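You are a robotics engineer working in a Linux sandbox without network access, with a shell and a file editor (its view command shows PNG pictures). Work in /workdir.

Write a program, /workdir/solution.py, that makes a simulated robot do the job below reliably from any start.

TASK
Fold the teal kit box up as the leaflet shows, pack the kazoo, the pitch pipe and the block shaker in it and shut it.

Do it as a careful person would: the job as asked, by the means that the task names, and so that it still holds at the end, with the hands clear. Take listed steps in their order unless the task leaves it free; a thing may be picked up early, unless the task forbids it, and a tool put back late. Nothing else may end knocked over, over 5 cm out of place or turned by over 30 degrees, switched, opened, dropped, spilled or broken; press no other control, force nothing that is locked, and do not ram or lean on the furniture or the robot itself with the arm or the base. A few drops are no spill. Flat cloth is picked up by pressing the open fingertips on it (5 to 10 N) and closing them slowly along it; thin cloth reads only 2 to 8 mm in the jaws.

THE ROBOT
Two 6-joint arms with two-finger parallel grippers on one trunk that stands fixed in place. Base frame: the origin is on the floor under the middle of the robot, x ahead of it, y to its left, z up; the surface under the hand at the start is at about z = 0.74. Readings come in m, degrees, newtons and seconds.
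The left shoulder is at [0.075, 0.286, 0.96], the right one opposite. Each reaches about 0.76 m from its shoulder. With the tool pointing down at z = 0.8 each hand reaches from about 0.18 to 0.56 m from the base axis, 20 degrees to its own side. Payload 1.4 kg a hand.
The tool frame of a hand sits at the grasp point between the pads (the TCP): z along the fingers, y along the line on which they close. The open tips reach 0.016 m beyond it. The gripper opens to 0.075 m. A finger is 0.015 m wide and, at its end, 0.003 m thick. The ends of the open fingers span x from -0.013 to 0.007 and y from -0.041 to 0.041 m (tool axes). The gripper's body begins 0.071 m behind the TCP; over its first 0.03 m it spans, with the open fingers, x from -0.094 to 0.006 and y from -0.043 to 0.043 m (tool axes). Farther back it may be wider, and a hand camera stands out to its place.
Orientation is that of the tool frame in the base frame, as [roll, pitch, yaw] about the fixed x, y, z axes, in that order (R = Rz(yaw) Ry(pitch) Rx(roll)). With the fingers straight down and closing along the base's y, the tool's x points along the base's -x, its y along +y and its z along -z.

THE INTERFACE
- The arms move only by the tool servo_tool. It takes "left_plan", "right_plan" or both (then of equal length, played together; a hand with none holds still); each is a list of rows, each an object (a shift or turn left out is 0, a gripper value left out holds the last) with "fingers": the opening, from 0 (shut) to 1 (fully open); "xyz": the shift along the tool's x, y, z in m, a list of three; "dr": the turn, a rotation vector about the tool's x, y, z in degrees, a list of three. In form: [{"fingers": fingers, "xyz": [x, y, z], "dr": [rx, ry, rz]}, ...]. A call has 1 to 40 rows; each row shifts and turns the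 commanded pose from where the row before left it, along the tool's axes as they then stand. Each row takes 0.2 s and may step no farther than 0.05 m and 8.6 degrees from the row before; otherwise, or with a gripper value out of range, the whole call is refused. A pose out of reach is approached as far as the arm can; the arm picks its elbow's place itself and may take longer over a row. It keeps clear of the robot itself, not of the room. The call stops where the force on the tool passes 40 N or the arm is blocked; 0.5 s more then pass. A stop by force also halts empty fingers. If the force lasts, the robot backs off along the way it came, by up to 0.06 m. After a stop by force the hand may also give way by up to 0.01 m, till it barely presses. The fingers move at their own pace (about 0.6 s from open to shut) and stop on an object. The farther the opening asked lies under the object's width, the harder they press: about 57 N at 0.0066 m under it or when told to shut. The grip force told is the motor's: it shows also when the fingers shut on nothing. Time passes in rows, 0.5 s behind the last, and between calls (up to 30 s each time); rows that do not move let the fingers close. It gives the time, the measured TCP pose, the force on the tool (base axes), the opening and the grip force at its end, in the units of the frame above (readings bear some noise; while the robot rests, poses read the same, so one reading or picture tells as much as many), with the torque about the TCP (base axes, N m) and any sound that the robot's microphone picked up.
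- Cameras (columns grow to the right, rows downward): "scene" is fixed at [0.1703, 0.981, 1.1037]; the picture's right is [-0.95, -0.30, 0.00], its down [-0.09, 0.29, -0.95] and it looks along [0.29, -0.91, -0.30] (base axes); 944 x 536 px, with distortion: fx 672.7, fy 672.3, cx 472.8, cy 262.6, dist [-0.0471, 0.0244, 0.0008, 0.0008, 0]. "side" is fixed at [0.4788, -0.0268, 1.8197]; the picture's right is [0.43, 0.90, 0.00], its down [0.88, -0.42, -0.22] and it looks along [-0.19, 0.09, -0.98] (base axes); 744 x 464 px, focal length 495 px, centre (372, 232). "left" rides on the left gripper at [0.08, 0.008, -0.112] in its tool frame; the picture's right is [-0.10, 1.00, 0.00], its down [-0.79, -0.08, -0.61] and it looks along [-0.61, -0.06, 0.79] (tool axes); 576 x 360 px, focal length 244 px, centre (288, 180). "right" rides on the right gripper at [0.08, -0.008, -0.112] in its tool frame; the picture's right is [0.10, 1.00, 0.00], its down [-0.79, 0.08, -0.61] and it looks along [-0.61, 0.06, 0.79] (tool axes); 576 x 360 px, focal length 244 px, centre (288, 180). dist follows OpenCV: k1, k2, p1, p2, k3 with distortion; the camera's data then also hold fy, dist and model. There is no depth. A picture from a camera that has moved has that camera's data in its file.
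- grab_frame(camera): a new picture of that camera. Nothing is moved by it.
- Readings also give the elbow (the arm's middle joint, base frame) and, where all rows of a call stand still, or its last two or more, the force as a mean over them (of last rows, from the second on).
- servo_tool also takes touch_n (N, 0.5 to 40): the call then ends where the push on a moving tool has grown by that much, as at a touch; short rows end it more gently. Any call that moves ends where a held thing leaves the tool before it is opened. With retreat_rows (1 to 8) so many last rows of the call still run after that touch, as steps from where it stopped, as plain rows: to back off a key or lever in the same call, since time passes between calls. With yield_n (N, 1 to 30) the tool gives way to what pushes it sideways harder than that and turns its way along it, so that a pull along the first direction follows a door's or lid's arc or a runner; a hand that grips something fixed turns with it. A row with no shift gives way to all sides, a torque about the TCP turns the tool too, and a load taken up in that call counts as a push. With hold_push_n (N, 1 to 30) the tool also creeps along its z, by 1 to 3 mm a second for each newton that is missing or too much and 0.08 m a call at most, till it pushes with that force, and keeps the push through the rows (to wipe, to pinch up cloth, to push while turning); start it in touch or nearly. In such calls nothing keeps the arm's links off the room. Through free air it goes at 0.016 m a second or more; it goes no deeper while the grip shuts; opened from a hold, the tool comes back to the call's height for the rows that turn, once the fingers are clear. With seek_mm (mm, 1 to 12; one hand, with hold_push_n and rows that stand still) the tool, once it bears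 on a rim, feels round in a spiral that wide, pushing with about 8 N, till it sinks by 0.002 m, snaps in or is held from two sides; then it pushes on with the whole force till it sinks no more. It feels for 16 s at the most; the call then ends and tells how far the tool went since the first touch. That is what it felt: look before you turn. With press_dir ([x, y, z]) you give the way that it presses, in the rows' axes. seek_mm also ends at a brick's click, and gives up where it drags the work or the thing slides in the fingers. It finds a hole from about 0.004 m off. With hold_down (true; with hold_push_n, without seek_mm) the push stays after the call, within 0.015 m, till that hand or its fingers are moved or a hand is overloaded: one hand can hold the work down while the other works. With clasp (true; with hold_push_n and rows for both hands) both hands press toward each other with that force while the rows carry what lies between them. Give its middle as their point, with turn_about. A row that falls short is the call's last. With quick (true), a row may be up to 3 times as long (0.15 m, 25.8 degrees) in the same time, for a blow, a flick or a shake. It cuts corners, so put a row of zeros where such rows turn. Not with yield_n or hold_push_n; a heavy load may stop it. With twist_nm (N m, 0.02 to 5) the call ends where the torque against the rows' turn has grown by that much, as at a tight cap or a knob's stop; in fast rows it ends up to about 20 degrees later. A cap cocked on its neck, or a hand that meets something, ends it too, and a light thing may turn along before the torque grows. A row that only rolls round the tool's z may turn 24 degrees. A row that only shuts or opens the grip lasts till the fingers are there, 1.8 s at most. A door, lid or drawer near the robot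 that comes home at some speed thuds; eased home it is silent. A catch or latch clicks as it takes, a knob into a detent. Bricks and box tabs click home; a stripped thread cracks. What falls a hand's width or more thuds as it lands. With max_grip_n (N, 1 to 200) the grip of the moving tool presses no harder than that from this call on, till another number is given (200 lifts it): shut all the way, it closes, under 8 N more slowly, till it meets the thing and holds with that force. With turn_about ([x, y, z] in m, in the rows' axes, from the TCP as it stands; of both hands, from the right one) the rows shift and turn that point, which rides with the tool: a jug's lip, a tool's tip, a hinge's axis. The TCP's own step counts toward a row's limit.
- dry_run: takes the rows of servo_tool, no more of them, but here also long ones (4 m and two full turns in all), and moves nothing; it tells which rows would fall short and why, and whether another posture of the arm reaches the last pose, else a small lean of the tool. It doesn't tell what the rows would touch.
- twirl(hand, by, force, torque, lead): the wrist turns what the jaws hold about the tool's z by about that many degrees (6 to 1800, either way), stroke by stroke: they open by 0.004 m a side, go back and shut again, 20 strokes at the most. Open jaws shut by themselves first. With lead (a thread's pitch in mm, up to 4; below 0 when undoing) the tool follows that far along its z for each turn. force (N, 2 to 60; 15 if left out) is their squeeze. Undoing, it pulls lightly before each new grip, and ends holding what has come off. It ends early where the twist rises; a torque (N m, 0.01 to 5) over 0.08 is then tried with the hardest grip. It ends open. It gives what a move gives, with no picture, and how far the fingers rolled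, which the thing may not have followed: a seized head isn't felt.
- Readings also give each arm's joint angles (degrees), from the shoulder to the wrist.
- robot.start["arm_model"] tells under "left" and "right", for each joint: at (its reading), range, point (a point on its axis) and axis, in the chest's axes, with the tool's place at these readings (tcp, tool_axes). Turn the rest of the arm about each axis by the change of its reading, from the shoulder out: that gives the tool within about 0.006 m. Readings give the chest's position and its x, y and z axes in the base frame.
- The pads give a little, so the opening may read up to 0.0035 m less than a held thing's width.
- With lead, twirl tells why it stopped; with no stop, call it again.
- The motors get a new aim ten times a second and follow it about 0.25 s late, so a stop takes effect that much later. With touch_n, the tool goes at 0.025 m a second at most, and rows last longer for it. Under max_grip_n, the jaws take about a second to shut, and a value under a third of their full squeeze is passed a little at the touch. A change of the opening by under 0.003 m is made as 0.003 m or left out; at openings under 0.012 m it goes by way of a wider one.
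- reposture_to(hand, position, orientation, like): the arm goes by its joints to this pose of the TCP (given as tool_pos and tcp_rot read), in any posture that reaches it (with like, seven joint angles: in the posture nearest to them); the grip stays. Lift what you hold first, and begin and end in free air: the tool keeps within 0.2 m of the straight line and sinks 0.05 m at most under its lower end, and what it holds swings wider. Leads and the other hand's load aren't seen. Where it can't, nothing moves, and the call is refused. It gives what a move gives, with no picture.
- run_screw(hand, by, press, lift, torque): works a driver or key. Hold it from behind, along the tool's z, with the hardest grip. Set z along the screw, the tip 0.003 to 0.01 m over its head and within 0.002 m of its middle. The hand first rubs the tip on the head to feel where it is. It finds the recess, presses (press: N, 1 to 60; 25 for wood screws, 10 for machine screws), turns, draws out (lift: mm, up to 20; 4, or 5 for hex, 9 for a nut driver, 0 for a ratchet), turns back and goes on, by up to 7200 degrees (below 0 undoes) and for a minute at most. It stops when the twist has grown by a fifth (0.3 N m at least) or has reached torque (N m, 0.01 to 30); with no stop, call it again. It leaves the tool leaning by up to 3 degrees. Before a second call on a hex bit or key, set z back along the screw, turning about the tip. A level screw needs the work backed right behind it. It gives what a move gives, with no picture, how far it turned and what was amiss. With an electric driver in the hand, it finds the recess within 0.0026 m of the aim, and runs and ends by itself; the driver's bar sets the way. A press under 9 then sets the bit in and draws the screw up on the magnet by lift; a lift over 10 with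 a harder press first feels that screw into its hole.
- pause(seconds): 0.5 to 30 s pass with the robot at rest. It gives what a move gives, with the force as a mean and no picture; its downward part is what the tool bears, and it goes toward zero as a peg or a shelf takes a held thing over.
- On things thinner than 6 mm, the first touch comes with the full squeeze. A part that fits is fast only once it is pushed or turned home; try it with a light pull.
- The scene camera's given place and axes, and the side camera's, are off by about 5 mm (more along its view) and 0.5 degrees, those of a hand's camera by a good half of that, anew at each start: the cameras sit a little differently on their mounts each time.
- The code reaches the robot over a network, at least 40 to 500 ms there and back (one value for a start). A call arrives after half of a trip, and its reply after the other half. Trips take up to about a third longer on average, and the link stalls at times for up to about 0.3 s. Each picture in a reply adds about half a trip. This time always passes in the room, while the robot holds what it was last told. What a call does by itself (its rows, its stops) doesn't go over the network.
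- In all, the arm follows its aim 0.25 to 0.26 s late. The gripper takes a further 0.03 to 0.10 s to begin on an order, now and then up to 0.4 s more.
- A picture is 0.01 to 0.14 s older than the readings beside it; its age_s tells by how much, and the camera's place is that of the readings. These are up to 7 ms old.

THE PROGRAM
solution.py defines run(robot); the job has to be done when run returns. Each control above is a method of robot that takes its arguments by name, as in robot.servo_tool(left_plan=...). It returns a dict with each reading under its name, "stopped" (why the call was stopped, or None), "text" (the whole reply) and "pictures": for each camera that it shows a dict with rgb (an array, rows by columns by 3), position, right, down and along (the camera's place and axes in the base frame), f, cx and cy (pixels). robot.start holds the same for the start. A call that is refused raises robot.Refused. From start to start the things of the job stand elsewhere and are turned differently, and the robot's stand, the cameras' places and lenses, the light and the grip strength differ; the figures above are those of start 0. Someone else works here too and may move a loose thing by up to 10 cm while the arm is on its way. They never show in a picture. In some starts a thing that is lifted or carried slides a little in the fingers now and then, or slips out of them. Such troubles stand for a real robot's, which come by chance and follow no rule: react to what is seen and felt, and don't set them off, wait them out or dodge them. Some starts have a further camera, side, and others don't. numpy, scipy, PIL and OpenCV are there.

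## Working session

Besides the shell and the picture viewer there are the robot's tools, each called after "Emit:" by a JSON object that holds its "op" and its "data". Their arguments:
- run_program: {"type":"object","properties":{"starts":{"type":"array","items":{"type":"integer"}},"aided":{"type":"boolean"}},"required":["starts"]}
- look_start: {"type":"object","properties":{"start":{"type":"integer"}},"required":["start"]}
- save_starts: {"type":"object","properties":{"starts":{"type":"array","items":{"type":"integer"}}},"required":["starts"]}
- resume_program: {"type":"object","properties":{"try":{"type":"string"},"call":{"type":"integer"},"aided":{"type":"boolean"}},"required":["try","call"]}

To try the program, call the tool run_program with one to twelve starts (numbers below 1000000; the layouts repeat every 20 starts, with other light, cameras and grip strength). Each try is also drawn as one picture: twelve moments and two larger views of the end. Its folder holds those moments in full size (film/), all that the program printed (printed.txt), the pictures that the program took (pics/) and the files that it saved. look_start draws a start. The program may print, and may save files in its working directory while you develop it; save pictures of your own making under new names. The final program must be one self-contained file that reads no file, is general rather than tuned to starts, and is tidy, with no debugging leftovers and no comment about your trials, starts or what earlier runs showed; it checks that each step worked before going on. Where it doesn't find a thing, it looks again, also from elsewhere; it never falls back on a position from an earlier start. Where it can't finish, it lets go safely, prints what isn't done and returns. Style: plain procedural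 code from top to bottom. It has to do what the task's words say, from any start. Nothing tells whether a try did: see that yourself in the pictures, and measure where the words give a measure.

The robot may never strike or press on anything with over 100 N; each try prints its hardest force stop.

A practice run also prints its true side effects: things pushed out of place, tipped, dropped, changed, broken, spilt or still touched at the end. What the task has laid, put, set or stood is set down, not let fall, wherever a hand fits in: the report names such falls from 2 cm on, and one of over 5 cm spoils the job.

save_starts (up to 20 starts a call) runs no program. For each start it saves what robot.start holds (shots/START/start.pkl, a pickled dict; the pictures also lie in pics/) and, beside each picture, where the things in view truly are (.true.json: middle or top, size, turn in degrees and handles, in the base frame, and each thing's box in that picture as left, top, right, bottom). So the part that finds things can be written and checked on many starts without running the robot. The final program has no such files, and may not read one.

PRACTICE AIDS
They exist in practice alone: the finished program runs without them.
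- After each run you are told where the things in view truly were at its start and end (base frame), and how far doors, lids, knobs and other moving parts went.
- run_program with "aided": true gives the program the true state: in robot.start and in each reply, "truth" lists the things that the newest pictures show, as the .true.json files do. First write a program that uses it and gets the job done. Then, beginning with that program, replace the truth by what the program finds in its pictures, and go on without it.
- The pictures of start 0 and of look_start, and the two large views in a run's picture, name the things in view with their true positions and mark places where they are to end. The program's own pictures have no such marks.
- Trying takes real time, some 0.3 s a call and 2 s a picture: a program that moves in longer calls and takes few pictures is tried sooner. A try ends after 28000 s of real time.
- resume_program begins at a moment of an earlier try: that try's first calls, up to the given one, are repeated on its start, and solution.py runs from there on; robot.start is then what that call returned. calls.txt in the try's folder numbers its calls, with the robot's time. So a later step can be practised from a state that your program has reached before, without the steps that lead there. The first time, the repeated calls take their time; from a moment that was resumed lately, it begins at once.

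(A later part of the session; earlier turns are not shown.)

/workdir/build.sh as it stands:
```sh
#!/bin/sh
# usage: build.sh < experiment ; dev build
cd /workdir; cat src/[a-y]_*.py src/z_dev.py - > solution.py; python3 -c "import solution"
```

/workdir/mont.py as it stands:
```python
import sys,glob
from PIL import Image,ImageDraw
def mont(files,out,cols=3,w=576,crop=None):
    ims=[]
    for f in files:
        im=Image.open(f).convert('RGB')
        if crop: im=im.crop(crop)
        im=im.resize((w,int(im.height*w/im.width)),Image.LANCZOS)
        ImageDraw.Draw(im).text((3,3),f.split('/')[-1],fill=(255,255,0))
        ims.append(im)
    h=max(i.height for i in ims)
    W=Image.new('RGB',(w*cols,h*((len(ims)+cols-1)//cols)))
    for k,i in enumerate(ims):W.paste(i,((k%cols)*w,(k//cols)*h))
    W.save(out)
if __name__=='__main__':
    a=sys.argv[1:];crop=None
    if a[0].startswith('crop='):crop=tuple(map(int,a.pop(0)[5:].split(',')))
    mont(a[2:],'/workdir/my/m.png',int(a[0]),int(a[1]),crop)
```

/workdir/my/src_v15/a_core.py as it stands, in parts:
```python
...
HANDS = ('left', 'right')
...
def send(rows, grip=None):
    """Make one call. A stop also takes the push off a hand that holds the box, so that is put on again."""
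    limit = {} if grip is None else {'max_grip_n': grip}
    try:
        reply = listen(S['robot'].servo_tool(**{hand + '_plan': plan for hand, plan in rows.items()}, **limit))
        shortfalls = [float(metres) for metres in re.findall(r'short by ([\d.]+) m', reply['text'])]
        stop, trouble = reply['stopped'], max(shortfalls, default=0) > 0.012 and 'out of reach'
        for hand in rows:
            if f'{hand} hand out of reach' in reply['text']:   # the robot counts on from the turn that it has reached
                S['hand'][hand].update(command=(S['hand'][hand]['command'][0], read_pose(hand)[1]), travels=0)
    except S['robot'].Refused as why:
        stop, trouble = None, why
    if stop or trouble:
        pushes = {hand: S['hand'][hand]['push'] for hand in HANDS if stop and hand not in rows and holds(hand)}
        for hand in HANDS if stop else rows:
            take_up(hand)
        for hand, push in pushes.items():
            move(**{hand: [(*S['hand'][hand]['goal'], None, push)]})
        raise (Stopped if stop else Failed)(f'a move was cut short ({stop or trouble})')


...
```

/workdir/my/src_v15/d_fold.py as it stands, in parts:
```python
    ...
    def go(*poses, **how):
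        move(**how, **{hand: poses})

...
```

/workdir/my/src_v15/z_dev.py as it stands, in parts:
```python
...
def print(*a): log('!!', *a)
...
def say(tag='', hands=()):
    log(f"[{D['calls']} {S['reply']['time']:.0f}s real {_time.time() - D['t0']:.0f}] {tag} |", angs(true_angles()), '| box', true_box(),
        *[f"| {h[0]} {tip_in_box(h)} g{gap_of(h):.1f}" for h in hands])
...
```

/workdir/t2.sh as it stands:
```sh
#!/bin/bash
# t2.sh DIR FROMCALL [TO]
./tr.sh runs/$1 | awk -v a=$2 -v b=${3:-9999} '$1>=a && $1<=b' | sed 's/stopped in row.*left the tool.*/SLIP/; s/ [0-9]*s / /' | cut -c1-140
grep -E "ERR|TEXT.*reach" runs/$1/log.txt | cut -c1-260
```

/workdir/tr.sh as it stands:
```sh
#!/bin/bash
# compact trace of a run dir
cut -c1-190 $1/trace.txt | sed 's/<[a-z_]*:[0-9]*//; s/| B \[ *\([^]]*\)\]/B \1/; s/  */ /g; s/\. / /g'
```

View /workdir/runs/111_start214/film.png

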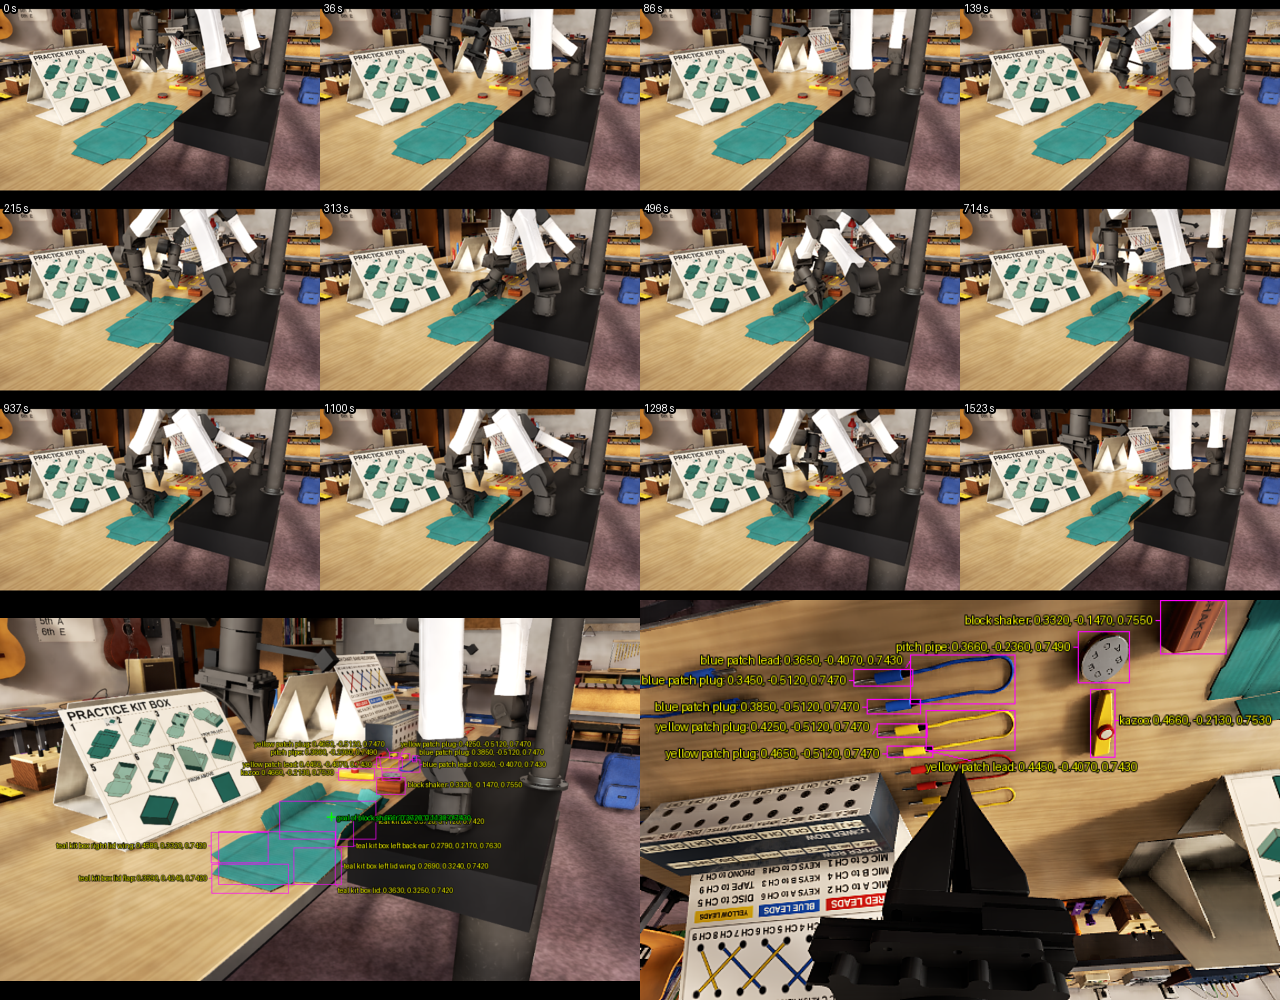

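```bash
cd /workdir/runs/111_start214/pics && python3 /workdir/mont.py 3 432 132_left.png 144_left.png 154_left.png 168_left.png 174_left.png 220_left.png 225_left.png 251_right.png 261_right.png 271_right.png 280_left.png 475_right.png; sed -n 140,272p ../calls.txt | tr '\n' ';' | sed 's/servo_tool/S/g; s/dry_run/D/g; s/ s / /g'
```

```text
140 372.9 S;141 377.5 S;142 378.0 grab_frame;143 384.7 S;144 386.7 S;145 389.9 S;146 393.9 S;147 394.3 grab_frame;148 395.1 D;149 395.6 D;150 397.8 S;151 400.9 S;152 403.0 S;153 411.2 S;154 419.2 pause;155 424.4 S;156 424.9 D;157 426.2 S;158 426.6 grab_frame;159 427.7 D;160 428.2 D;161 430.4 S;162 433.3 S;163 435.5 S;164 443.7 S;165 451.6 pause;166 456.8 S;167 457.3 D;168 458.7 S;169 459.2 grab_frame;170 460.2 D;171 460.7 D;172 463.0 S;173 465.9 S;174 468.2 S;175 472.5 S;176 476.1 S;177 477.9 S;178 480.7 S;179 487.6 pause;180 495.6 pause;181 500.4 S;182 501.8 S;183 502.3 grab_frame;184 504.9 S;185 507.0 S;186 513.2 S;187 517.4 S;188 517.8 grab_frame;189 521.4 S;190 523.3 S;191 526.5 S;192 526.9 D;193 527.4 D;194 527.8 D;195 535.6 S;196 537.6 S;197 545.0 S;198 558.0 pause;199 561.4 S;200 562.5 S;201 563.0 D;202 564.8 S;203 569.0 S;204 571.0 S;205 578.4 S;206 591.4 pause;207 594.7 S;208 595.9 S;209 597.7 S;210 603.7 S;211 604.1 grab_frame;212 611.8 S;213 613.8 S;214 621.1 S;215 634.1 pause;216 637.5 S;217 638.7 S;218 640.5 S;219 646.5 S;220 647.0 grab_frame;221 654.8 S;222 656.8 S;223 664.3 S;224 677.3 pause;225 680.7 S;226 681.8 S;227 683.6 S;228 689.5 S;229 690.0 grab_frame;230 692.7 S;231 693.9 S;232 701.1 S;233 703.2 S;234 705.9 S;235 709.5 S;236 713.9 S;237 714.4 grab_frame;238 718.0 S;239 720.0 S;240 723.2 S;241 731.5 S;242 733.5 S;243 740.9 S;244 753.8 pause;245 757.2 S;246 758.4 S;247 760.2 S;248 766.1 S;249 766.6 grab_frame;250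 774.3 S;251 776.3 S;252 783.7 S;253 796.7 pause;254 800.0 S;255 801.2 S;256 803.0 S;257 809.0 S;258 809.5 grab_frame;259 817.4 S;260 819.4 S;261 826.8 S;262 839.7 pause;263 843.1 S;264 844.3 S;265 846.1 S;266 852.1 S;267 852.5 grab_frame;268 855.1 S;269 856.3 S;270 863.5 S;271 865.4 S;272 868.0 S;
```

View /workdir/my/m.png

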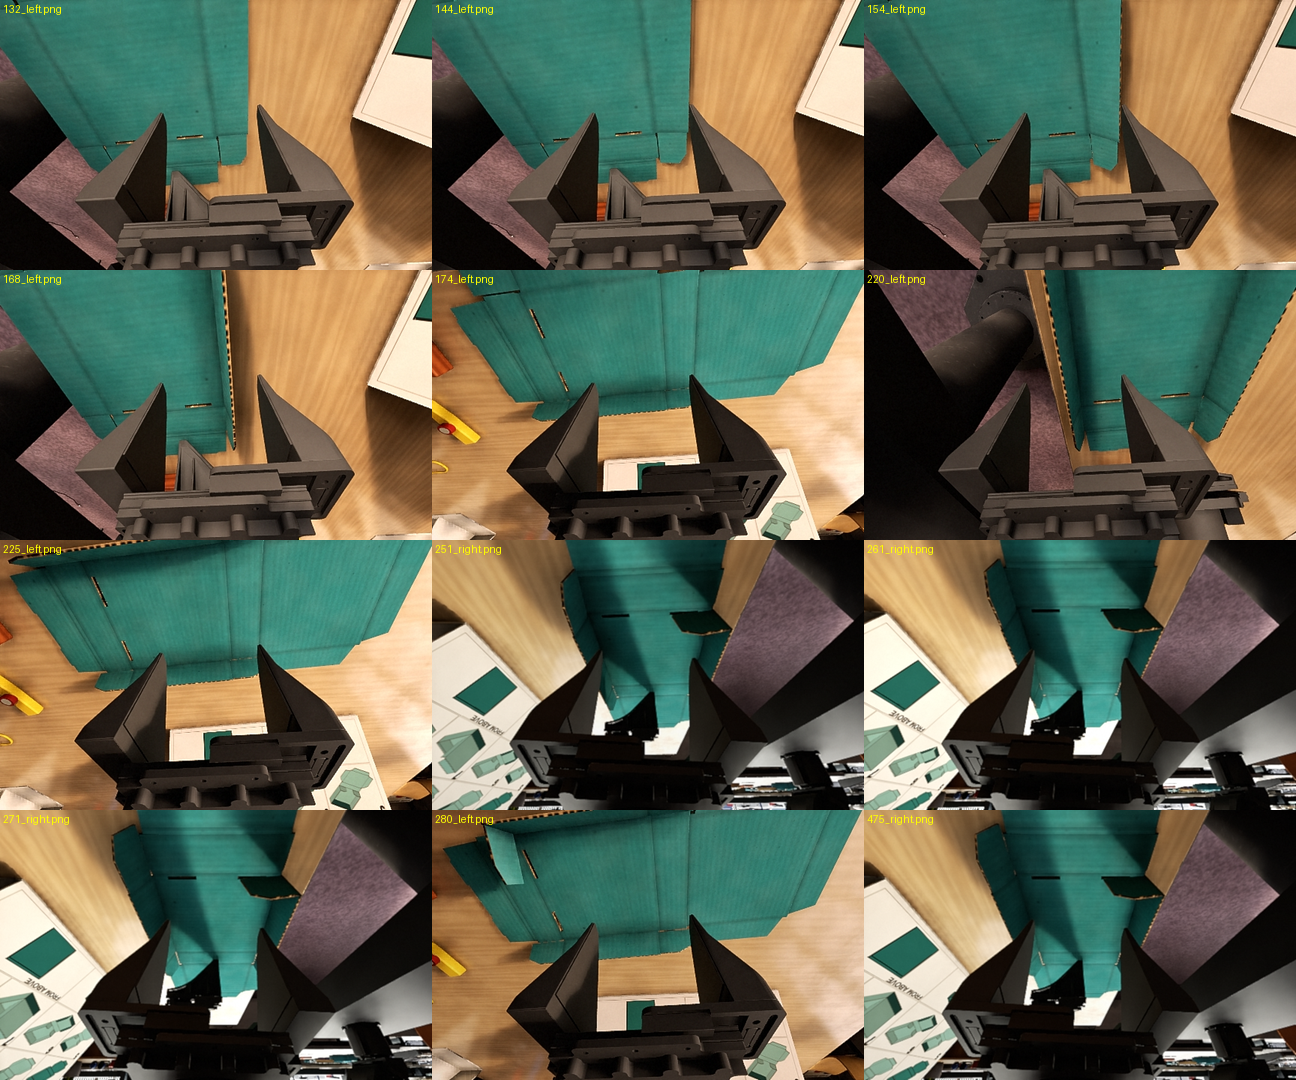

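```bash
cd /workdir && cat > solution.py <<'E'
def run(robot):
    for cam in ('side', 'scene', 'right', 'left'):
        r = robot.grab_frame(camera=cam)
        if cam == 'side':
            print({t['name'][13:]: round(t['now'], 1) for t in r['truth'] if 'now' in t and abs(t['now']) > .5}, [(t['centre'], t['yaw']) for t in r['truth'] if t['name'] == 'teal kit box'])
    print(r['right_tool_pos'], r['right_tcp_rot'], r['right_force'])
E
```

```text
(no output)
```

Emit:
{"op": "resume_program", "data": {"try": "111_start214", "call": 204, "aided": true}}

```text
start 214: the program crashed; ended at 574 s after 4 calls; force stops 0; side effects: wb box back is still touched; wb box right front ear is still touched; picture: runs/112_start214/film.png
truly, at the start (base frame, m): teal kit box middle [0.4, 0.243, 0.741], turned 4.0 degrees; kazoo middle [0.466, -0.213, 0.753], turned 8.0 degrees; teal kit box inside top [0.4, 0.245, 0.743], turned 4.0 degrees; pitch pipe middle [0.467, -0.03, 0.749], turned -28.0 degrees; block shaker middle [0.332, -0.147, 0.755], turned -2.0 degrees; teal kit box left side middle [0.296, 0.236, 0.741], turned to 0.0 degrees (shut 90.0, open 0.0); teal kit box left front ear middle [0.304, 0.124, 0.741], turned to -0.0 degrees (shut 90.0, open 0.0); teal kit box front wall middle [0.408, 0.134, 0.741], turned to -0.0 degrees (shut 90.0, open 0.0); teal kit box wall top middle [0.41, 0.108, 0.741], turned to -0.0 degrees (shut 90.0, open 0.0); teal kit box inner wall middle [0.412, 0.083, 0.741], turned to 0.0 degrees (shut 90.0, open 0.0); teal kit box left back ear middle [0.289, 0.344, 0.741], turned to 0.0 degrees (shut 90.0, open 0.0); teal kit box back wall middle [0.392, 0.352, 0.741], turned to -0.0 degrees (shut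 90.0, open 0.0); teal kit box right side middle [0.504, 0.251, 0.741], turned to 0.0 degrees (shut 90.0, open 0.0); teal kit box right front ear middle [0.512, 0.139, 0.741], turned to -0.0 degrees (shut 90.0, open 0.0); teal kit box right back ear middle [0.496, 0.359, 0.741], turned to 0.0 degrees (shut 90.0, open 0.0); teal kit box left lid wing middle [0.29, 0.452, 0.741], turned to 0.0 degrees (shut 90.0, open 0.0)
truly, at the end (base frame, m): teal kit box middle [0.373, 0.112, 0.742], turned 2.0 degrees; kazoo middle [0.466, -0.213, 0.753], turned 8.0 degrees; teal kit box inside top [0.373, 0.113, 0.743], turned 2.0 degrees; pitch pipe middle [0.366, -0.236, 0.749], turned -58.0 degrees; block shaker middle [0.332, -0.147, 0.755], turned -2.0 degrees; teal kit box back wall middle [0.368, 0.221, 0.741], turned to 0.1 degrees (shut 90.0, open 0.0); teal kit box right front ear middle [0.473, 0.004, 0.759], turned to -8.6 degrees (shut 90.0, open 0.0); teal kit box right back ear middle [0.461, 0.224, 0.761], turned to 0.0 degrees (shut 90.0, open 0.0); teal kit box left back ear middle [0.28, 0.217, 0.763], turned to 0.1 degrees (shut 90.0, open 0.0); teal kit box lid middle [0.364, 0.325, 0.742], turned to 0.1 degrees (shut 90.0, open 0.0); teal kit box wall top middle [0.378, -0.023, 0.742], turned to -0.2 degrees (shut 90.0, open 0.0); teal kit box front wall middle [0.377, 0.002, 0.742], turned to 0.1 degrees (shut 90.0, open 0.0); teal kit box inner wall middle [0.379, -0.049, 0.742], turned to 0.2 degrees (shut 90.0, open 0.0); teal kit box right side middle [0.465, 0.115, 0.762], turned to 61.4 degrees (shut 90.0, open 0.0); teal kit box right lid wing middle [0.459, 0.331, 0.742], turned to 0.0 degrees (shut 90.0, open 0.0); teal kit box left lid wing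 middle [0.27, 0.324, 0.742], turned to 0.0 degrees (shut 90.0, open 0.0)
truly, parts that move: teal kit box left side turns from 90 (shut) to 0 (open) degrees: 0 at the start, 0 to 128 on the way, 72.3 at the end; teal kit box left front ear turns from 90 (shut) to 0 (open) degrees: -0 at the start, -4.4 to 140.2 on the way, 83.5 at the end; teal kit box front wall turns from 90 (shut) to 0 (open) degrees: -0 at the start, -0 to 0.1 on the way, 0.1 at the end; teal kit box wall top turns from 90 (shut) to 0 (open) degrees: -0 at the start, -0.2 to 0.1 on the way, -0.2 at the end; teal kit box inner wall turns from 90 (shut) to 0 (open) degrees: 0 at the start, 0 to 0.3 on the way, 0.2 at the end; teal kit box left back ear turns from 90 (shut) to 0 (open) degrees: 0 at the start, 0 to 0.1 on the way, 0.1 at the end; teal kit box back wall turns from 90 (shut) to 0 (open) degrees: -0 at the start, -0 to 0.1 on the way, 0.1 at the end; teal kit box right side turns from 90 (shut) to 0 (open) degrees: 0 at the start, 0 to 132.4 on the way, 61.4 at the end
{'right front ear': -8.7, 'right side': 61.4} [([0.373, 0.112, 0.742], 2.0)]
Traceback (most recent call last):
  File "solution.py", line 6, in run
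    print(r['right_tool_pos'], r['right_tcp_rot'], r['right_force'])
          ~^^^^^^^^^^^^^^^^^^
KeyError: 'right_tool_pos'
```

Emit:
{"op": "resume_program", "data": {"try": "111_start214", "call": 205, "aided": true}}

```text
start 214: the program crashed; ended at 581 s after 4 calls; force stops 0; side effects: wb box back is still touched; wb box right front ear is still touched; picture: runs/113_start214/film.png
truly, at the start (base frame, m): teal kit box middle [0.4, 0.243, 0.741], turned 4.0 degrees; kazoo middle [0.466, -0.213, 0.753], turned 8.0 degrees; teal kit box inside top [0.4, 0.245, 0.743], turned 4.0 degrees; pitch pipe middle [0.467, -0.03, 0.749], turned -28.0 degrees; block shaker middle [0.332, -0.147, 0.755], turned -2.0 degrees; teal kit box left side middle [0.296, 0.236, 0.741], turned to 0.0 degrees (shut 90.0, open 0.0); teal kit box left front ear middle [0.304, 0.124, 0.741], turned to -0.0 degrees (shut 90.0, open 0.0); teal kit box front wall middle [0.408, 0.134, 0.741], turned to -0.0 degrees (shut 90.0, open 0.0); teal kit box wall top middle [0.41, 0.108, 0.741], turned to -0.0 degrees (shut 90.0, open 0.0); teal kit box inner wall middle [0.412, 0.083, 0.741], turned to 0.0 degrees (shut 90.0, open 0.0); teal kit box left back ear middle [0.289, 0.344, 0.741], turned to 0.0 degrees (shut 90.0, open 0.0); teal kit box back wall middle [0.392, 0.352, 0.741], turned to -0.0 degrees (shut 90.0, open 0.0); teal kit box right side middle [0.504, 0.251, 0.741], turned to 0.0 degrees (shut 90.0, open 0.0); teal kit box right front ear middle [0.512, 0.139, 0.741], turned to -0.0 degrees (shut 90.0, open 0.0); teal kit box right back ear middle [0.496, 0.359, 0.741], turned to 0.0 degrees (shut 90.0, open 0.0); teal kit box left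 lid wing middle [0.29, 0.452, 0.741], turned to 0.0 degrees (shut 90.0, open 0.0)
truly, at the end (base frame, m): teal kit box middle [0.373, 0.112, 0.744], turned 2.0 degrees; kazoo middle [0.466, -0.213, 0.753], turned 8.0 degrees; teal kit box inside top [0.372, 0.114, 0.745], turned 2.0 degrees; pitch pipe middle [0.366, -0.236, 0.749], turned -58.0 degrees; block shaker middle [0.332, -0.147, 0.755], turned -2.0 degrees; teal kit box back wall middle [0.368, 0.221, 0.741], turned to 1.5 degrees (shut 90.0, open 0.0); teal kit box right front ear middle [0.441, 0.004, 0.764], turned to 17.7 degrees (shut 90.0, open 0.0); teal kit box right back ear middle [0.441, 0.224, 0.761], turned to -0.1 degrees (shut 90.0, open 0.0); teal kit box front wall middle [0.377, 0.003, 0.744], turned to -6.8 degrees (shut 90.0, open 0.0); teal kit box wall top middle [0.378, -0.023, 0.742], turned to 1.9 degrees (shut 90.0, open 0.0); teal kit box inner wall middle [0.379, -0.048, 0.741], turned to 3.4 degrees (shut 90.0, open 0.0); teal kit box left back ear middle [0.28, 0.217, 0.762], turned to 0.1 degrees (shut 90.0, open 0.0); teal kit box lid middle [0.364, 0.325, 0.742], turned to 0.1 degrees (shut 90.0, open 0.0); teal kit box left front ear middle [0.315, 0.024, 0.776], turned to 83.5 degrees (shut 90.0, open 0.0); teal kit box right side middle [0.445, 0.115, 0.765], turned to 113.8 degrees (shut 90.0, open 0.0); teal kit box right lid wing middle [0.458, 0.332, 0.742], turned to 0.0 degrees (shut 90.0, open 0.0)
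truly, parts that move: teal kit box left side turns from 90 (shut) to 0 (open) degrees: 0 at the start, 0 to 0 on the way, 0 at the end; teal kit box left front ear turns from 90 (shut) to 0 (open) degrees: -0 at the start, -0 to 83.5 on the way, 83.5 at the end; teal kit box front wall turns from 90 (shut) to 0 (open) degrees: -0 at the start, -6.8 to 0.1 on the way, -6.8 at the end; teal kit box wall top turns from 90 (shut) to 0 (open) degrees: -0 at the start, -0.2 to 1.9 on the way, 1.9 at the end; teal kit box inner wall turns from 90 (shut) to 0 (open) degrees: 0 at the start, 0 to 3.4 on the way, 3.4 at the end; teal kit box left back ear turns from 90 (shut) to 0 (open) degrees: 0 at the start, 0 to 0.1 on the way, 0.1 at the end; teal kit box back wall turns from 90 (shut) to 0 (open) degrees: -0 at the start, -0 to 1.5 on the way, 1.5 at the end; teal kit box right side turns from 90 (shut) to 0 (open) degrees: 0 at the start, 0 to 113.8 on the way, 113.8 at the end
{'back wall': 1.5, 'right front ear': 17.6, 'front wall': -6.7, 'wall top': 1.9, 'inner wall': 3.4, 'left front ear': 83.5, 'right side': 113.7} [([0.373, 0.112, 0.744], 2.0)]
Traceback (most recent call last):
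  File "solution.py", line 6, in run
    print(r['right_tool_pos'], r['right_tcp_rot'], r['right_force'])
          ~^^^^^^^^^^^^^^^^^^
KeyError: 'right_tool_pos'
```

```bash
cd /workdir && cp my/final_v15.py solution.py; ls runs/112_start214/pics runs/113_start214/pics | grep png | tr '\n' ' '; python3 mont.py 2 576 $(ls runs/112_start214/pics/*right.png | tail -1) $(ls runs/112_start214/pics/*scene.png | tail -1) $(ls runs/113_start214/pics/*right.png | tail -1) $(ls runs/113_start214/pics/*scene.png | tail -1); grep -h "== 2 " runs/{099,101,104,108,109}_*/log.txt | sed -E 's/.*raise_sides \| //; s/\| box.*//' | tr '\n' ';'; echo; grep -h "fit l ok.* fS" runs/{104,108,109}_*/log.txt | grep -v nS | sed -E 's/.* fS([^ ]*) .*/\1/' | awk -F/ '$1>=60' | tr '\n' ' '; echo; grep -h "fit l ok.* nS" runs/{104,108,109}_*/log.txt | grep -v fS | sed -E 's/.* nS([^ ]*) .*/\1/' | awk -F/ '$1>=60' | tr '\n' ' '
```

```text
245_side.png 246_scene.png 247_right.png 248_left.png 247_side.png 248_scene.png 249_right.png 250_left.png nBE-1 nS80 fS79 nFE-1 ;nS80 fS72 ;nS80 nFE-1 fS73 nBE-1 ;nS79 fS75 ;nS79 fS75 ;nS79 fS75 ;fS75 nS77 ;nS77 fS74 ;nS80 fS75 ;nS80 fS79 ;nS80 fS74 ;fS78 nS77 ;nS78 fS76 ;nS80 fS75 ;fS75 nS78 ;nS78 fS74 ;nS79 fS73 ;nS80 fS74 ;nS80 fS78 ;nFE-1 nS80 fS73 nBE-1 ;nS77 fS74 ;nS78 fS74 ;nS79 fS80 fFE-1 fBE-1 ;nS79 fS74 ;nS79 fS76 ;nS80 fS79 ;fS79 nS80 ;nBE-1 nS80 nFE-1 fS76 ;nS80 fS75 ;fS79 nS77 ;nS79 fS74 ;nS80 fS74 ;nS80 fS74 ;nS78 fS74 ;nS78 fS73 ;nS80 fS76 ;nS80 fS76 ;nS80 fS73 ;nS77 fS79 ;nS80 fS77 ;nS79 fS75 ;fS78 nS80 nFE-1 nBE-1 ;nS77 fS74 ;nS79 fS73 ;nS80 fS74 ;fS79 nS80 ;nS77 fS77 ;nS80 nBE-1 nFE-1 fS74 ;nS80 fS76 ;nS80 fS79 ;nS77 fFE-1 fS80 fBE-1 ;nS79 fS73 ;fS77 nS79 ;fS80 nS78 fFE-1 fBE-1 ;
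63/64(n60) 75/76(n53) 77/79(n47) 78/80(n46) 76/77(n48) 74/75(n55) 78/79(n47) 74/75(n57) 74/75(n56) 74/75(n57) 72/73(n55) 73/74(n56) 71/72(n57) 72/74(n56) 76/76(n50) 75/77(n51) 73/74(n56) 78/79(n46) 77/78(n48) 74/75(n55) 77/78(n49) 72/72(n56) 73/74(n58) 72/73(n57) 70/71(n58) 73/74(n58) 78/79(n44) 76/77(n53) 74/74(n54) 75/76(n54) 78/79(n45) 79/80(n40) 69/70(n59) 71/71(n59) 73/74(n60) 65/66(n60) 76/77(n52) 79/80(n42) 
65/66(n61) 78/79(n57) 80/80(n49) 79/80(n55) 79/80(n52) 79/80(n59) 77/77(n58) 64/65(n61) 79/79(n57) 79/80(n56) 79/80(n57) 78/78(n57) 65/66(n61) 77/78(n57) 79/80(n60) 68/70(n61) 79/80(n57) 79/80(n56) 77/77(n57) 65/65(n61) 79/80(n53) 78/79(n58) 80/80(n53) 75/77(n59) 64/64(n61) 79/79(n58) 65/66(n63) 79/80(n58) 79/80(n58) 77/77(n60) 79/80(n52) 80/80(n59) 65/66(n63) 79/80(n58) 76/77(n59) 78/79(n59) 79/79(n59) 77/78(n58) 
```

View /workdir/my/m.png

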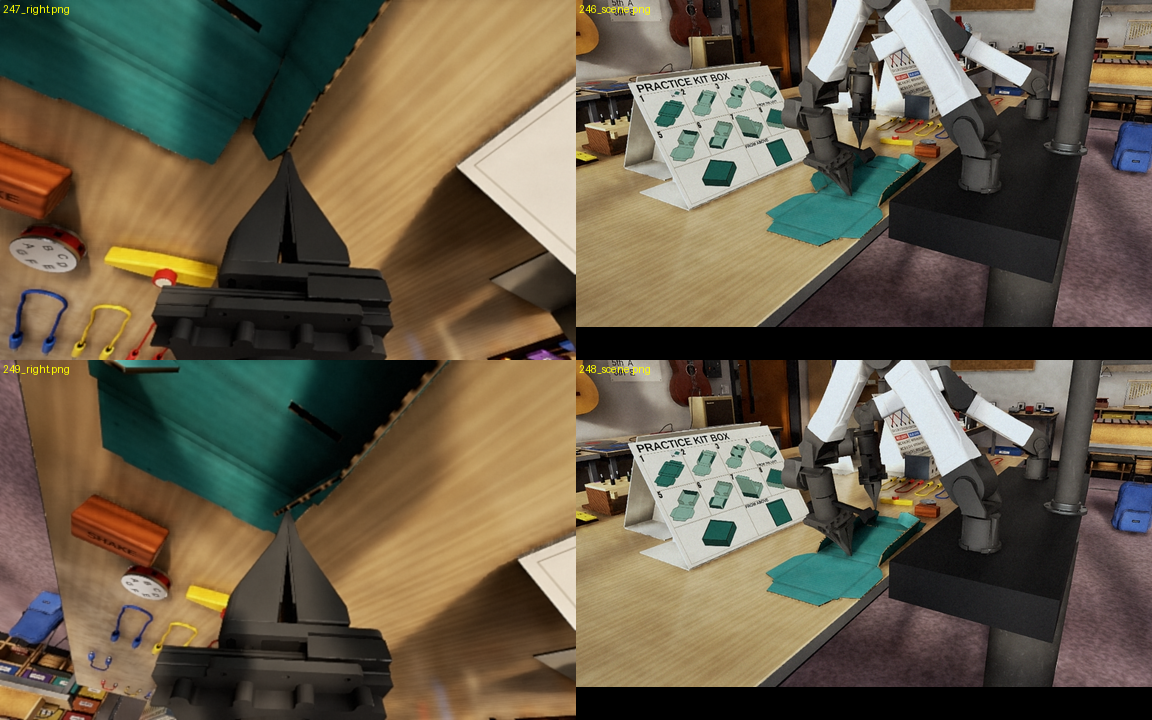

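```bash
cd /workdir && cat > exp114.py <<'E'
def exp(robot):
    global let_go
    def let_go(): say('FAILED', HANDS); raise RuntimeError('stop')
    go(robot, 0, 3)
E
./build.sh < exp114.py
```

```text
(no output)
```

Emit:
{"op": "run_program", "data": {"starts": [214], "aided": true}}

```text
start 214: the program ran to its end; ended at 695 s after 230 calls; force stops 0; side effects: wb box back is still touched; picture: runs/114_start214/film.png
truly, at the start (base frame, m): teal kit box middle [0.4, 0.243, 0.741], turned 4.0 degrees; kazoo middle [0.466, -0.213, 0.753], turned 8.0 degrees; teal kit box inside top [0.4, 0.245, 0.743], turned 4.0 degrees; pitch pipe middle [0.467, -0.03, 0.749], turned -28.0 degrees; block shaker middle [0.332, -0.147, 0.755], turned -2.0 degrees; teal kit box left side middle [0.296, 0.236, 0.741], turned to 0.0 degrees (shut 90.0, open 0.0); teal kit box left front ear middle [0.304, 0.124, 0.741], turned to -0.0 degrees (shut 90.0, open 0.0); teal kit box front wall middle [0.408, 0.134, 0.741], turned to -0.0 degrees (shut 90.0, open 0.0); teal kit box wall top middle [0.41, 0.108, 0.741], turned to -0.0 degrees (shut 90.0, open 0.0); teal kit box inner wall middle [0.412, 0.083, 0.741], turned to 0.0 degrees (shut 90.0, open 0.0); teal kit box left back ear middle [0.289, 0.344, 0.741], turned to 0.0 degrees (shut 90.0, open 0.0); teal kit box back wall middle [0.392, 0.352, 0.741], turned to -0.0 degrees (shut 90.0, open 0.0); teal kit box right side middle [0.504, 0.251, 0.741], turned to 0.0 degrees (shut 90.0, open 0.0); teal kit box right front ear middle [0.512, 0.139, 0.741], turned to -0.0 degrees (shut 90.0, open 0.0); teal kit box right back ear middle [0.496, 0.359, 0.741], turned to 0.0 degrees (shut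 90.0, open 0.0); teal kit box left lid wing middle [0.29, 0.452, 0.741], turned to 0.0 degrees (shut 90.0, open 0.0)
truly, at the end (base frame, m): teal kit box middle [0.372, 0.112, 0.741], turned 3.0 degrees; kazoo middle [0.466, -0.213, 0.753], turned 8.0 degrees; teal kit box inside top [0.372, 0.114, 0.743], turned 3.0 degrees; pitch pipe middle [0.368, -0.236, 0.749], turned -59.0 degrees; block shaker middle [0.332, -0.147, 0.755], turned -2.0 degrees; teal kit box back wall middle [0.367, 0.221, 0.741], turned to -0.0 degrees (shut 90.0, open 0.0); teal kit box right back ear middle [0.453, 0.224, 0.763], turned to 0.0 degrees (shut 90.0, open 0.0); teal kit box left back ear middle [0.279, 0.216, 0.763], turned to 0.1 degrees (shut 90.0, open 0.0); teal kit box lid middle [0.362, 0.325, 0.742], turned to 0.1 degrees (shut 90.0, open 0.0); teal kit box left front ear middle [0.315, 0.023, 0.772], turned to 84.5 degrees (shut 90.0, open 0.0); teal kit box front wall middle [0.377, 0.003, 0.742], turned to 0.0 degrees (shut 90.0, open 0.0); teal kit box wall top middle [0.378, -0.023, 0.742], turned to -0.2 degrees (shut 90.0, open 0.0); teal kit box right front ear middle [0.463, 0.004, 0.764], turned to 0.2 degrees (shut 90.0, open 0.0); teal kit box inner wall middle [0.38, -0.049, 0.742], turned to 0.6 degrees (shut 90.0, open 0.0); teal kit box right lid wing middle [0.456, 0.332, 0.742], turned to 0.0 degrees (shut 90.0, open 0.0); teal kit box left lid wing middle [0.268, 0.323, 0.742], turned to 0.0 degrees (shut 90.0, open 0.0)
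truly, parts that move: teal kit box left side turns from 90 (shut) to 0 (open) degrees: 0 at the start, 0 to 127.7 on the way, 72.3 at the end; teal kit box left front ear turns from 90 (shut) to 0 (open) degrees: -0 at the start, -4.4 to 142 on the way, 84.5 at the end; teal kit box front wall turns from 90 (shut) to 0 (open) degrees: -0 at the start, -1 to 0.2 on the way, 0 at the end; teal kit box wall top turns from 90 (shut) to 0 (open) degrees: -0 at the start, -0.2 to 0.9 on the way, -0.2 at the end; teal kit box inner wall turns from 90 (shut) to 0 (open) degrees: 0 at the start, 0 to 1.4 on the way, 0.6 at the end; teal kit box left back ear turns from 90 (shut) to 0 (open) degrees: 0 at the start, 0 to 0.1 on the way, 0.1 at the end; teal kit box back wall turns from 90 (shut) to 0 (open) degrees: -0 at the start, -0 to 0.3 on the way, -0 at the end; teal kit box right side turns from 90 (shut) to 0 (open) degrees: 0 at the start, 0 to 132.7 on the way, 78.9 at the end
```

```bash
cd /workdir && cp my/final_v15.py solution.py; cut -c1-170 runs/114_start214/log.txt; ./t2.sh 114_start214 183 230
```

```text
  7 fit l ok 193/203 d[-2. 15.  5.]  box [407. 237.   6.] err [ 7. -6.  2.]
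  9 fit l ok 154/168 d[ 3. -3.  1.]  box [402. 239.   5.] err [ 2. -4.  1.]
  11 fit l ok 219/261 d[-4. -7. -1.]  box [407. 244.   7.] err [7. 1. 3.]
  room 640 None
  15 fit r ok 249/271 d[ 12. -42.   3.]  box [408. 250.   7.] err [8. 7. 3.]
  17 fit r ok 189/237 d[-2.  0. -1.]  box [408. 249.   6.] err [8. 6. 2.]
  19 fit r ok 294/332 d[-7.  2. -0.]  box [414. 247.   5.] err [14.  4.  1.]
  34 spot pitch n6 [489.5 -27.    0. ] true [467. -30. 152.   9.   0.]
  34 spot kazoo n6 [ 499. -211.  195.] true [ 466. -213.    8.   13.    0.]
  34 spot block n6 [ 342.5 -145.5    0. ] true [ 332. -147.  178.   15.    0.]
[34 76s real 63] == 0 get_bearings |  | box [400. 243.   4.]
   resume 0 at 34
  54 spot pitch n1 [473.5 -23.5   0. ] true [467. -30. 152.   9.   0.]
  56 spot pitch n1 [472.5 -21.5   0. ] true [467. -30. 152.   9.   0.]
[74 161s real 126] == 1 make_room |  | box [400. 243.   4.]
   resume 1 at 74
  76 fit l ok 201/221 d[ 7.  4. -0.]  box [409. 243.   6.] err [9. 0. 2.]
  90 fit l ok 172/192 d[-2.  1. -1.]  box [379. 117.   8.] err [ 5. -7.  2.]
  103 fit l ok 184/203 d[ 0.  1. -1.]  box [368. 103.   2.] err [ 4. -6.  2.]
  108 fit l ok 124/145 d[11.  2.  2.]  box [363. 102.   1.] err [-1. -8.  1.]
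     pinch fS i28 g75 F18 A0 | i28 g71 F20 A0 | i29 g42 F26 A11 bias 0
  117 fit l ok 104/126 d[ 1. -2. -0.] fS19/11(n42) box [363. 104.   1.] err [-0. -6.  0.]
     pinch fS i25 g75 F19 A11 | i24 g68 F18 A12 | i17 g48 F18 A62 bias 0
  125 fit l ok 129/144 d[2. 1. 0.] fS34/33(n60) box [361. 102.   2.] err [-1. -8.  1.]
     pinch fS i32 g75 F19 A33 | i29 g60 F16 A44 | i32 g47 F24 A92 | i29 g30 F24 A113 | i30 g30 F25 A114 | i27 g16 F25 A132 bias 0
  137 fit l ok 107/128 d[ 0.  2. -0.] fS79/79(n42) box [361. 101.   1.] err [-1. -9.  0.]
  142 fit l ok 165/179 d[-6. -4. -0.]  box [369. 105.   2.] err [ 7. -5.  1.]
  147 fit l ok 123/131 d[ 6.  3. -0.]  box [364. 102.   1.] err [ 2. -8.  0.]
     pinch nS i25 g75 F17 A0 | i24 g68 F25 A0 | i15 g41 F20 A12 bias 0
  158 fit l ok 121/127 d[-3. -1. -0.] nS10/12(n60) box [366. 103.   1.] err [ 1. -8.  1.]
     pinch nS i26 g75 F15 A12 | i23 g65 F25 A13 | i10 g43 F21 A60 bias 0
  169 fit l ok 123/127 d[-2. -1.  0.] nS32/33(n62) box [367. 103.   1.] err [ 2. -8.  1.]
     pinch nS i27 g74 F17 A33 | i27 g60 F21 A37 | i30 g46 F20 A91 | i27 g29 F19 A110 | i27 g29 F19 A111 | i25 g16 F16 A128 bias 0
  183 fit l ok 113/123 d[ 0. -0.  0.] nS75/76(n54) box [367. 103.   1.] err [ 1. -8.  1.]
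[186 515s real 531] == 2 raise_sides | nS76 fS79 | box [366. 111.   0.]
   resume 2 at 186
  188 fit l ok 194/202 d[-5. -4. -0.]  box [373. 107.   1.] err [ 7. -4.  1.]
  211 fit r ok 113/211 d[-5. -8. -1.] nFE89/84(n27) fFE-4/-1(n11) box [369. 113.   3.] err [-3.  1. -0.]
  220 fit r ok 113/209 d[ 1. -1. -1.] nFE87/84(n26) fFE-1/0(n19) box [368. 113.   3.] err [-4.  1.  0.]
  229 fit r ok 117/209 d[ 0. -0. -1.] nFE87/84(n30) fFE-1/0(n19) box [368. 113.   3.] err [-4.  1.  0.]
!! Trying to fold the front ears in: an ear does not stay in.
[229 693s real 727] FAILED | nS72 nFE84 IW1 fS79 | box [372. 112.   3.] | l [  9.9 114.4   4.1] g0.0 | r [ -0.1 -99.6 109.1] g74.7
ERR RuntimeError('stop') ['exp:go(robot, 0, 3)', 'go:_run(robot)', 'run:let_go()', "let_go:def let_go(): say('FAILED', HANDS); raise RuntimeError('stop')"]
[229 693s real 727] end | nS72 nFE84 IW1 fS79 | box [372. 112.   3.]
184 insist:284 | B 366 111 0 | r[ 2.3 -135.6 6.5] g0.0/36 F[ 1 -2 4.] 
185 insist:284 | B 366 111 0 | r[ -0.7 -135.8 89.5] g0.0/36 F[ 1 -1 -2.] 
186 travel:255 | B 366 111 0 | r[ -50.4 -523.2 242.3] g0.0/35 F[ 0 -1 1.] 
187 travel:255 | B 366 111 0 | l[-10.1 70 137 ] g74.7/0 F[-3 1 -1.] 
189 travel:255 | B 366 111 0 | l[ 0.8 119.4 77.9] g0.0/38 F[-0 -1 1.] 
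190 hold_down:414 | B 366 111 0 | l[ 1.2 118.9 12.6] g0.0/38 F[0 0 2.] 
191 hold_down:416 | B 366 111 0 | l[ 0.3 120.5 3.8] g0.0/38 F[ 0 0 18.] 
195 travel:255 | B 365 111 0 | r[-116.5 -121.3 59.8] g0.0/35 F[ 1 -0 2.] 
196 sweep_ear:1113 | nS47 nFE-4 B 367 111 1 | r[-136 -126 17.1] g0.0/35 F[-2 0 7.] 
197 sweep_ear:1114 | nS72 nFE142 B 372 112 3 | r[-61 -51.6 24 ] g0.0/36 F[ 1 -1 0.] 
198 sweep_ear:1115 | B 372 112 3 
199 sweep_ear:1116 | nFE84 B 372 112 3 | r[ -56.1 -107.5 25.6] g0.0/36 F[ 2 3 -1.] 
200 insist:284 | B 372 112 3 | r[ -55.5 -108.2 25.5] g0.0/35 F[2 2 0.] 
202 insist:284 | B 372 112 3 | r[ -56.3 -109.8 72 ] g0.0/36 F[-0 -0 -2.] 
203 travel:255 | B 372 112 3 | r[ 110.9 -121.9 59.8] g0.0/36 F[-5 -2 0.] 
204 sweep_ear:1113 | fS58 fFE-9 B 372 112 3 | r[ 128.7 -117.1 30.9] g0.0/36 F[ 0 -1 6.] 
205 sweep_ear:1114 | FW-1 WT1 IW1 fS79 fFE-1 B 372 112 3 | r[ 62 -53.1 22.2] g0.0/36 F[-6 -7 1.] 
206 sweep_ear:1115 | B 372 112 3 
207 sweep_ear:1116 | B 372 112 3 | r[ 52 -107.1 23.6] g0.0/35 F[ 2 3 -0.] 
208 insist:284 | B 372 112 3 | r[ 50.9 -107.8 23.1] g0.0/35 F[ 1 2 -1.] 
209 insist:284 | B 372 112 3 | r[ 51.3 -108.7 71.6] g0.0/35 F[ 2 2 -1.] 
210 travel:255 | B 372 112 3 | r[ -1.1 -100.2 109 ] g74.5/0 F[4 4 1.] 
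212 travel:255 | B 372 112 3 | r[ 114.4 -118.8 60.3] g0.0/37 F[-8 -4 0.] 
213 sweep_ear:1113 | FW0 fS54 fFE-6 B 372 112 3 | r[ 131.8 -114.8 31.1] g0.0/37 F[-2 -4 5.] 
214 sweep_ear:1114 | WT-0 fS79 fFE0 B 372 112 3 | r[ 65.7 -52.3 22.2] g0.0/37 F[-4 -5 0.] 
215 sweep_ear:1115 | B 372 112 3 
216 sweep_ear:1116 | B 372 112 3 | r[ 52.5 -107.4 24.1] g0.0/38 F[ 2 1 -1.] 
217 insist:284 | B 372 112 3 | r[ 51.1 -108.3 23.3] g0.0/37 F[2 2 0.] 
218 insist:284 | B 372 112 3 | r[ 50.1 -110.1 72.2] g0.0/37 F[-2 -2 -1.] 
219 travel:255 | B 372 112 3 | r[ -1 -100.5 110 ] g74.7/0 F[4 4 1.] 
221 travel:255 | B 372 112 3 | r[ 112.9 -120.3 62.1] g0.0/37 F[ 1 1 -0.] 
222 sweep_ear:1113 | fS53 fFE-6 B 372 112 3 | r[ 131.5 -116.5 30.6] g0.0/38 F[-2 -2 6.] 
223 sweep_ear:1114 | IW1 fS79 fFE0 B 372 112 3 | r[ 70 -50.5 21.4] g0.0/38 F[-6 -4 0.] 
224 sweep_ear:1115 | B 372 112 3 
225 sweep_ear:1116 | B 372 112 3 | r[ 52.5 -107.8 25 ] g0.0/37 F[ 3 3 -1.] 
226 insist:284 | B 372 112 3 | r[ 51.3 -108.5 24.7] g0.0/38 F[ 1 1 -0.] 
227 insist:284 | B 372 112 3 | r[ 51 -109.6 73 ] g0.0/38 F[-1 -0 -2.] 
228 travel:255 | B 372 112 3 | r[ -0.4 -99.5 109.4] g74.7/0 F[ 4 4 -0.] 
ERR RuntimeError('stop') ['exp:go(robot, 0, 3)', 'go:_run(robot)', 'run:let_go()', "let_go:def let_go(): say('FAILED', HANDS); raise RuntimeError('stop')"]
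```

```bash
cd /workdir && python3 - <<'E'
import glob, re
for d in sorted(glob.glob('runs/10[489]_*')) + ['runs/114_start214']:
    try: L = open(d + '/trace.txt').read().splitlines()
    except Exception: continue
    out = []
    for i, l in enumerate(L):
        if re.search(r'travel:\d+<sweep_ear', l):
            n = next(x for x in L[i + 1:] if 'dry' not in x)
            if 'travel' in n: continue
            p = n.split('|'); out.append(p[1].strip() + ' z' + re.findall(r'[-\d.]+', p[3])[2].split('.')[0])
    sp = [l for l in open(d + '/log.txt') if ' n6 ' in l or ' n4 ' in l][:3]
    e = []
    for l in sp:
        v = re.findall(r'\[([^\]]*)\]', l)
        if len(v) == 2: a, b = ([float(x) for x in w.split()] for w in v); e.append(f'{a[0]-b[0]:.0f},{a[1]-b[1]:.0f}')
    print(d[5:].replace('_start', '/'), '; '.join(out[:4]), '||', ' '.join(e))
E
```

```text
104/60  z12;  z11;  z11;  z12 || 
104/61  z12;  z27;  z14;  z14 || 
104/63  z14;  z20;  z13;  z24 || 
104/64  z12;  z12;  z13;  z14 || 
104/66  z13;  z12;  z13;  z12 || 
104/67  z13;  z15;  z12;  z15 || 
104/69  z12;  z9;  z12;  z11 || 
104/71  z12;  z10;  z13;  z10 || 
104/73  z13;  z13;  z12;  z12 || 
104/74 nS57 nFE-7 z22;  z10;  z20;  z13 || 
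104/77  z11;  z11;  z13;  z12 || 
104/79  z13;  z12;  z13;  z13 || 
108/81  z12;  z31; nS72 nBE-1 z15;  z11 || 
108/82  z12;  z11; nS69 nBE-2 z16;  z9 || 
108/83  z12;  z20; nS67 nBE-2 z15;  z24 || 
108/85  z12;  z15;  z13;  z14 || 
108/86  z13;  z10;  z14;  z12 || 
108/87  z13;  z13;  z15;  z14 || 
108/88  z13;  z12;  z10;  z12 || 
108/90  z13;  z10;  z13;  z11 || 
108/95  z12;  z14;  z13;  z11 || 
108/96  z12;  z13; nS68 nBE-2 z16;  z22 || 
108/98  z11;  z13; nS67 nBE-2 z14;  z14 || 
108/99  z13;  z11;  z14;  z12 || 
109/101  z14;  z33;  z13;  z12 || -1,5 2,-5 0,-4
109/103  z13;  z19;  z15;  z24 || 2,-4 -0,-2 -0,-4
109/107  z13;  z14; nS71 z13;  z15 || 2,2 2,-6 3,3
109/110  z13;  z12; nS68 nBE-2 z17;  z10 || 0,-0 -4,-4 2,0
109/116  z12;  z11; nS69 nBE-2 z15;  z18 || 4,0 8,-4 3,-4
109/136  z13;  z15; nS68 nBE-2 z14;  z19 || 4,-1 10,-4 4,-3
114/214 nS47 nFE-4 z17; fS58 fFE-9 z30; FW0 fS54 fFE-6 z31; fS53 fFE-6 z30 || 22,3 33,2 10,2
```

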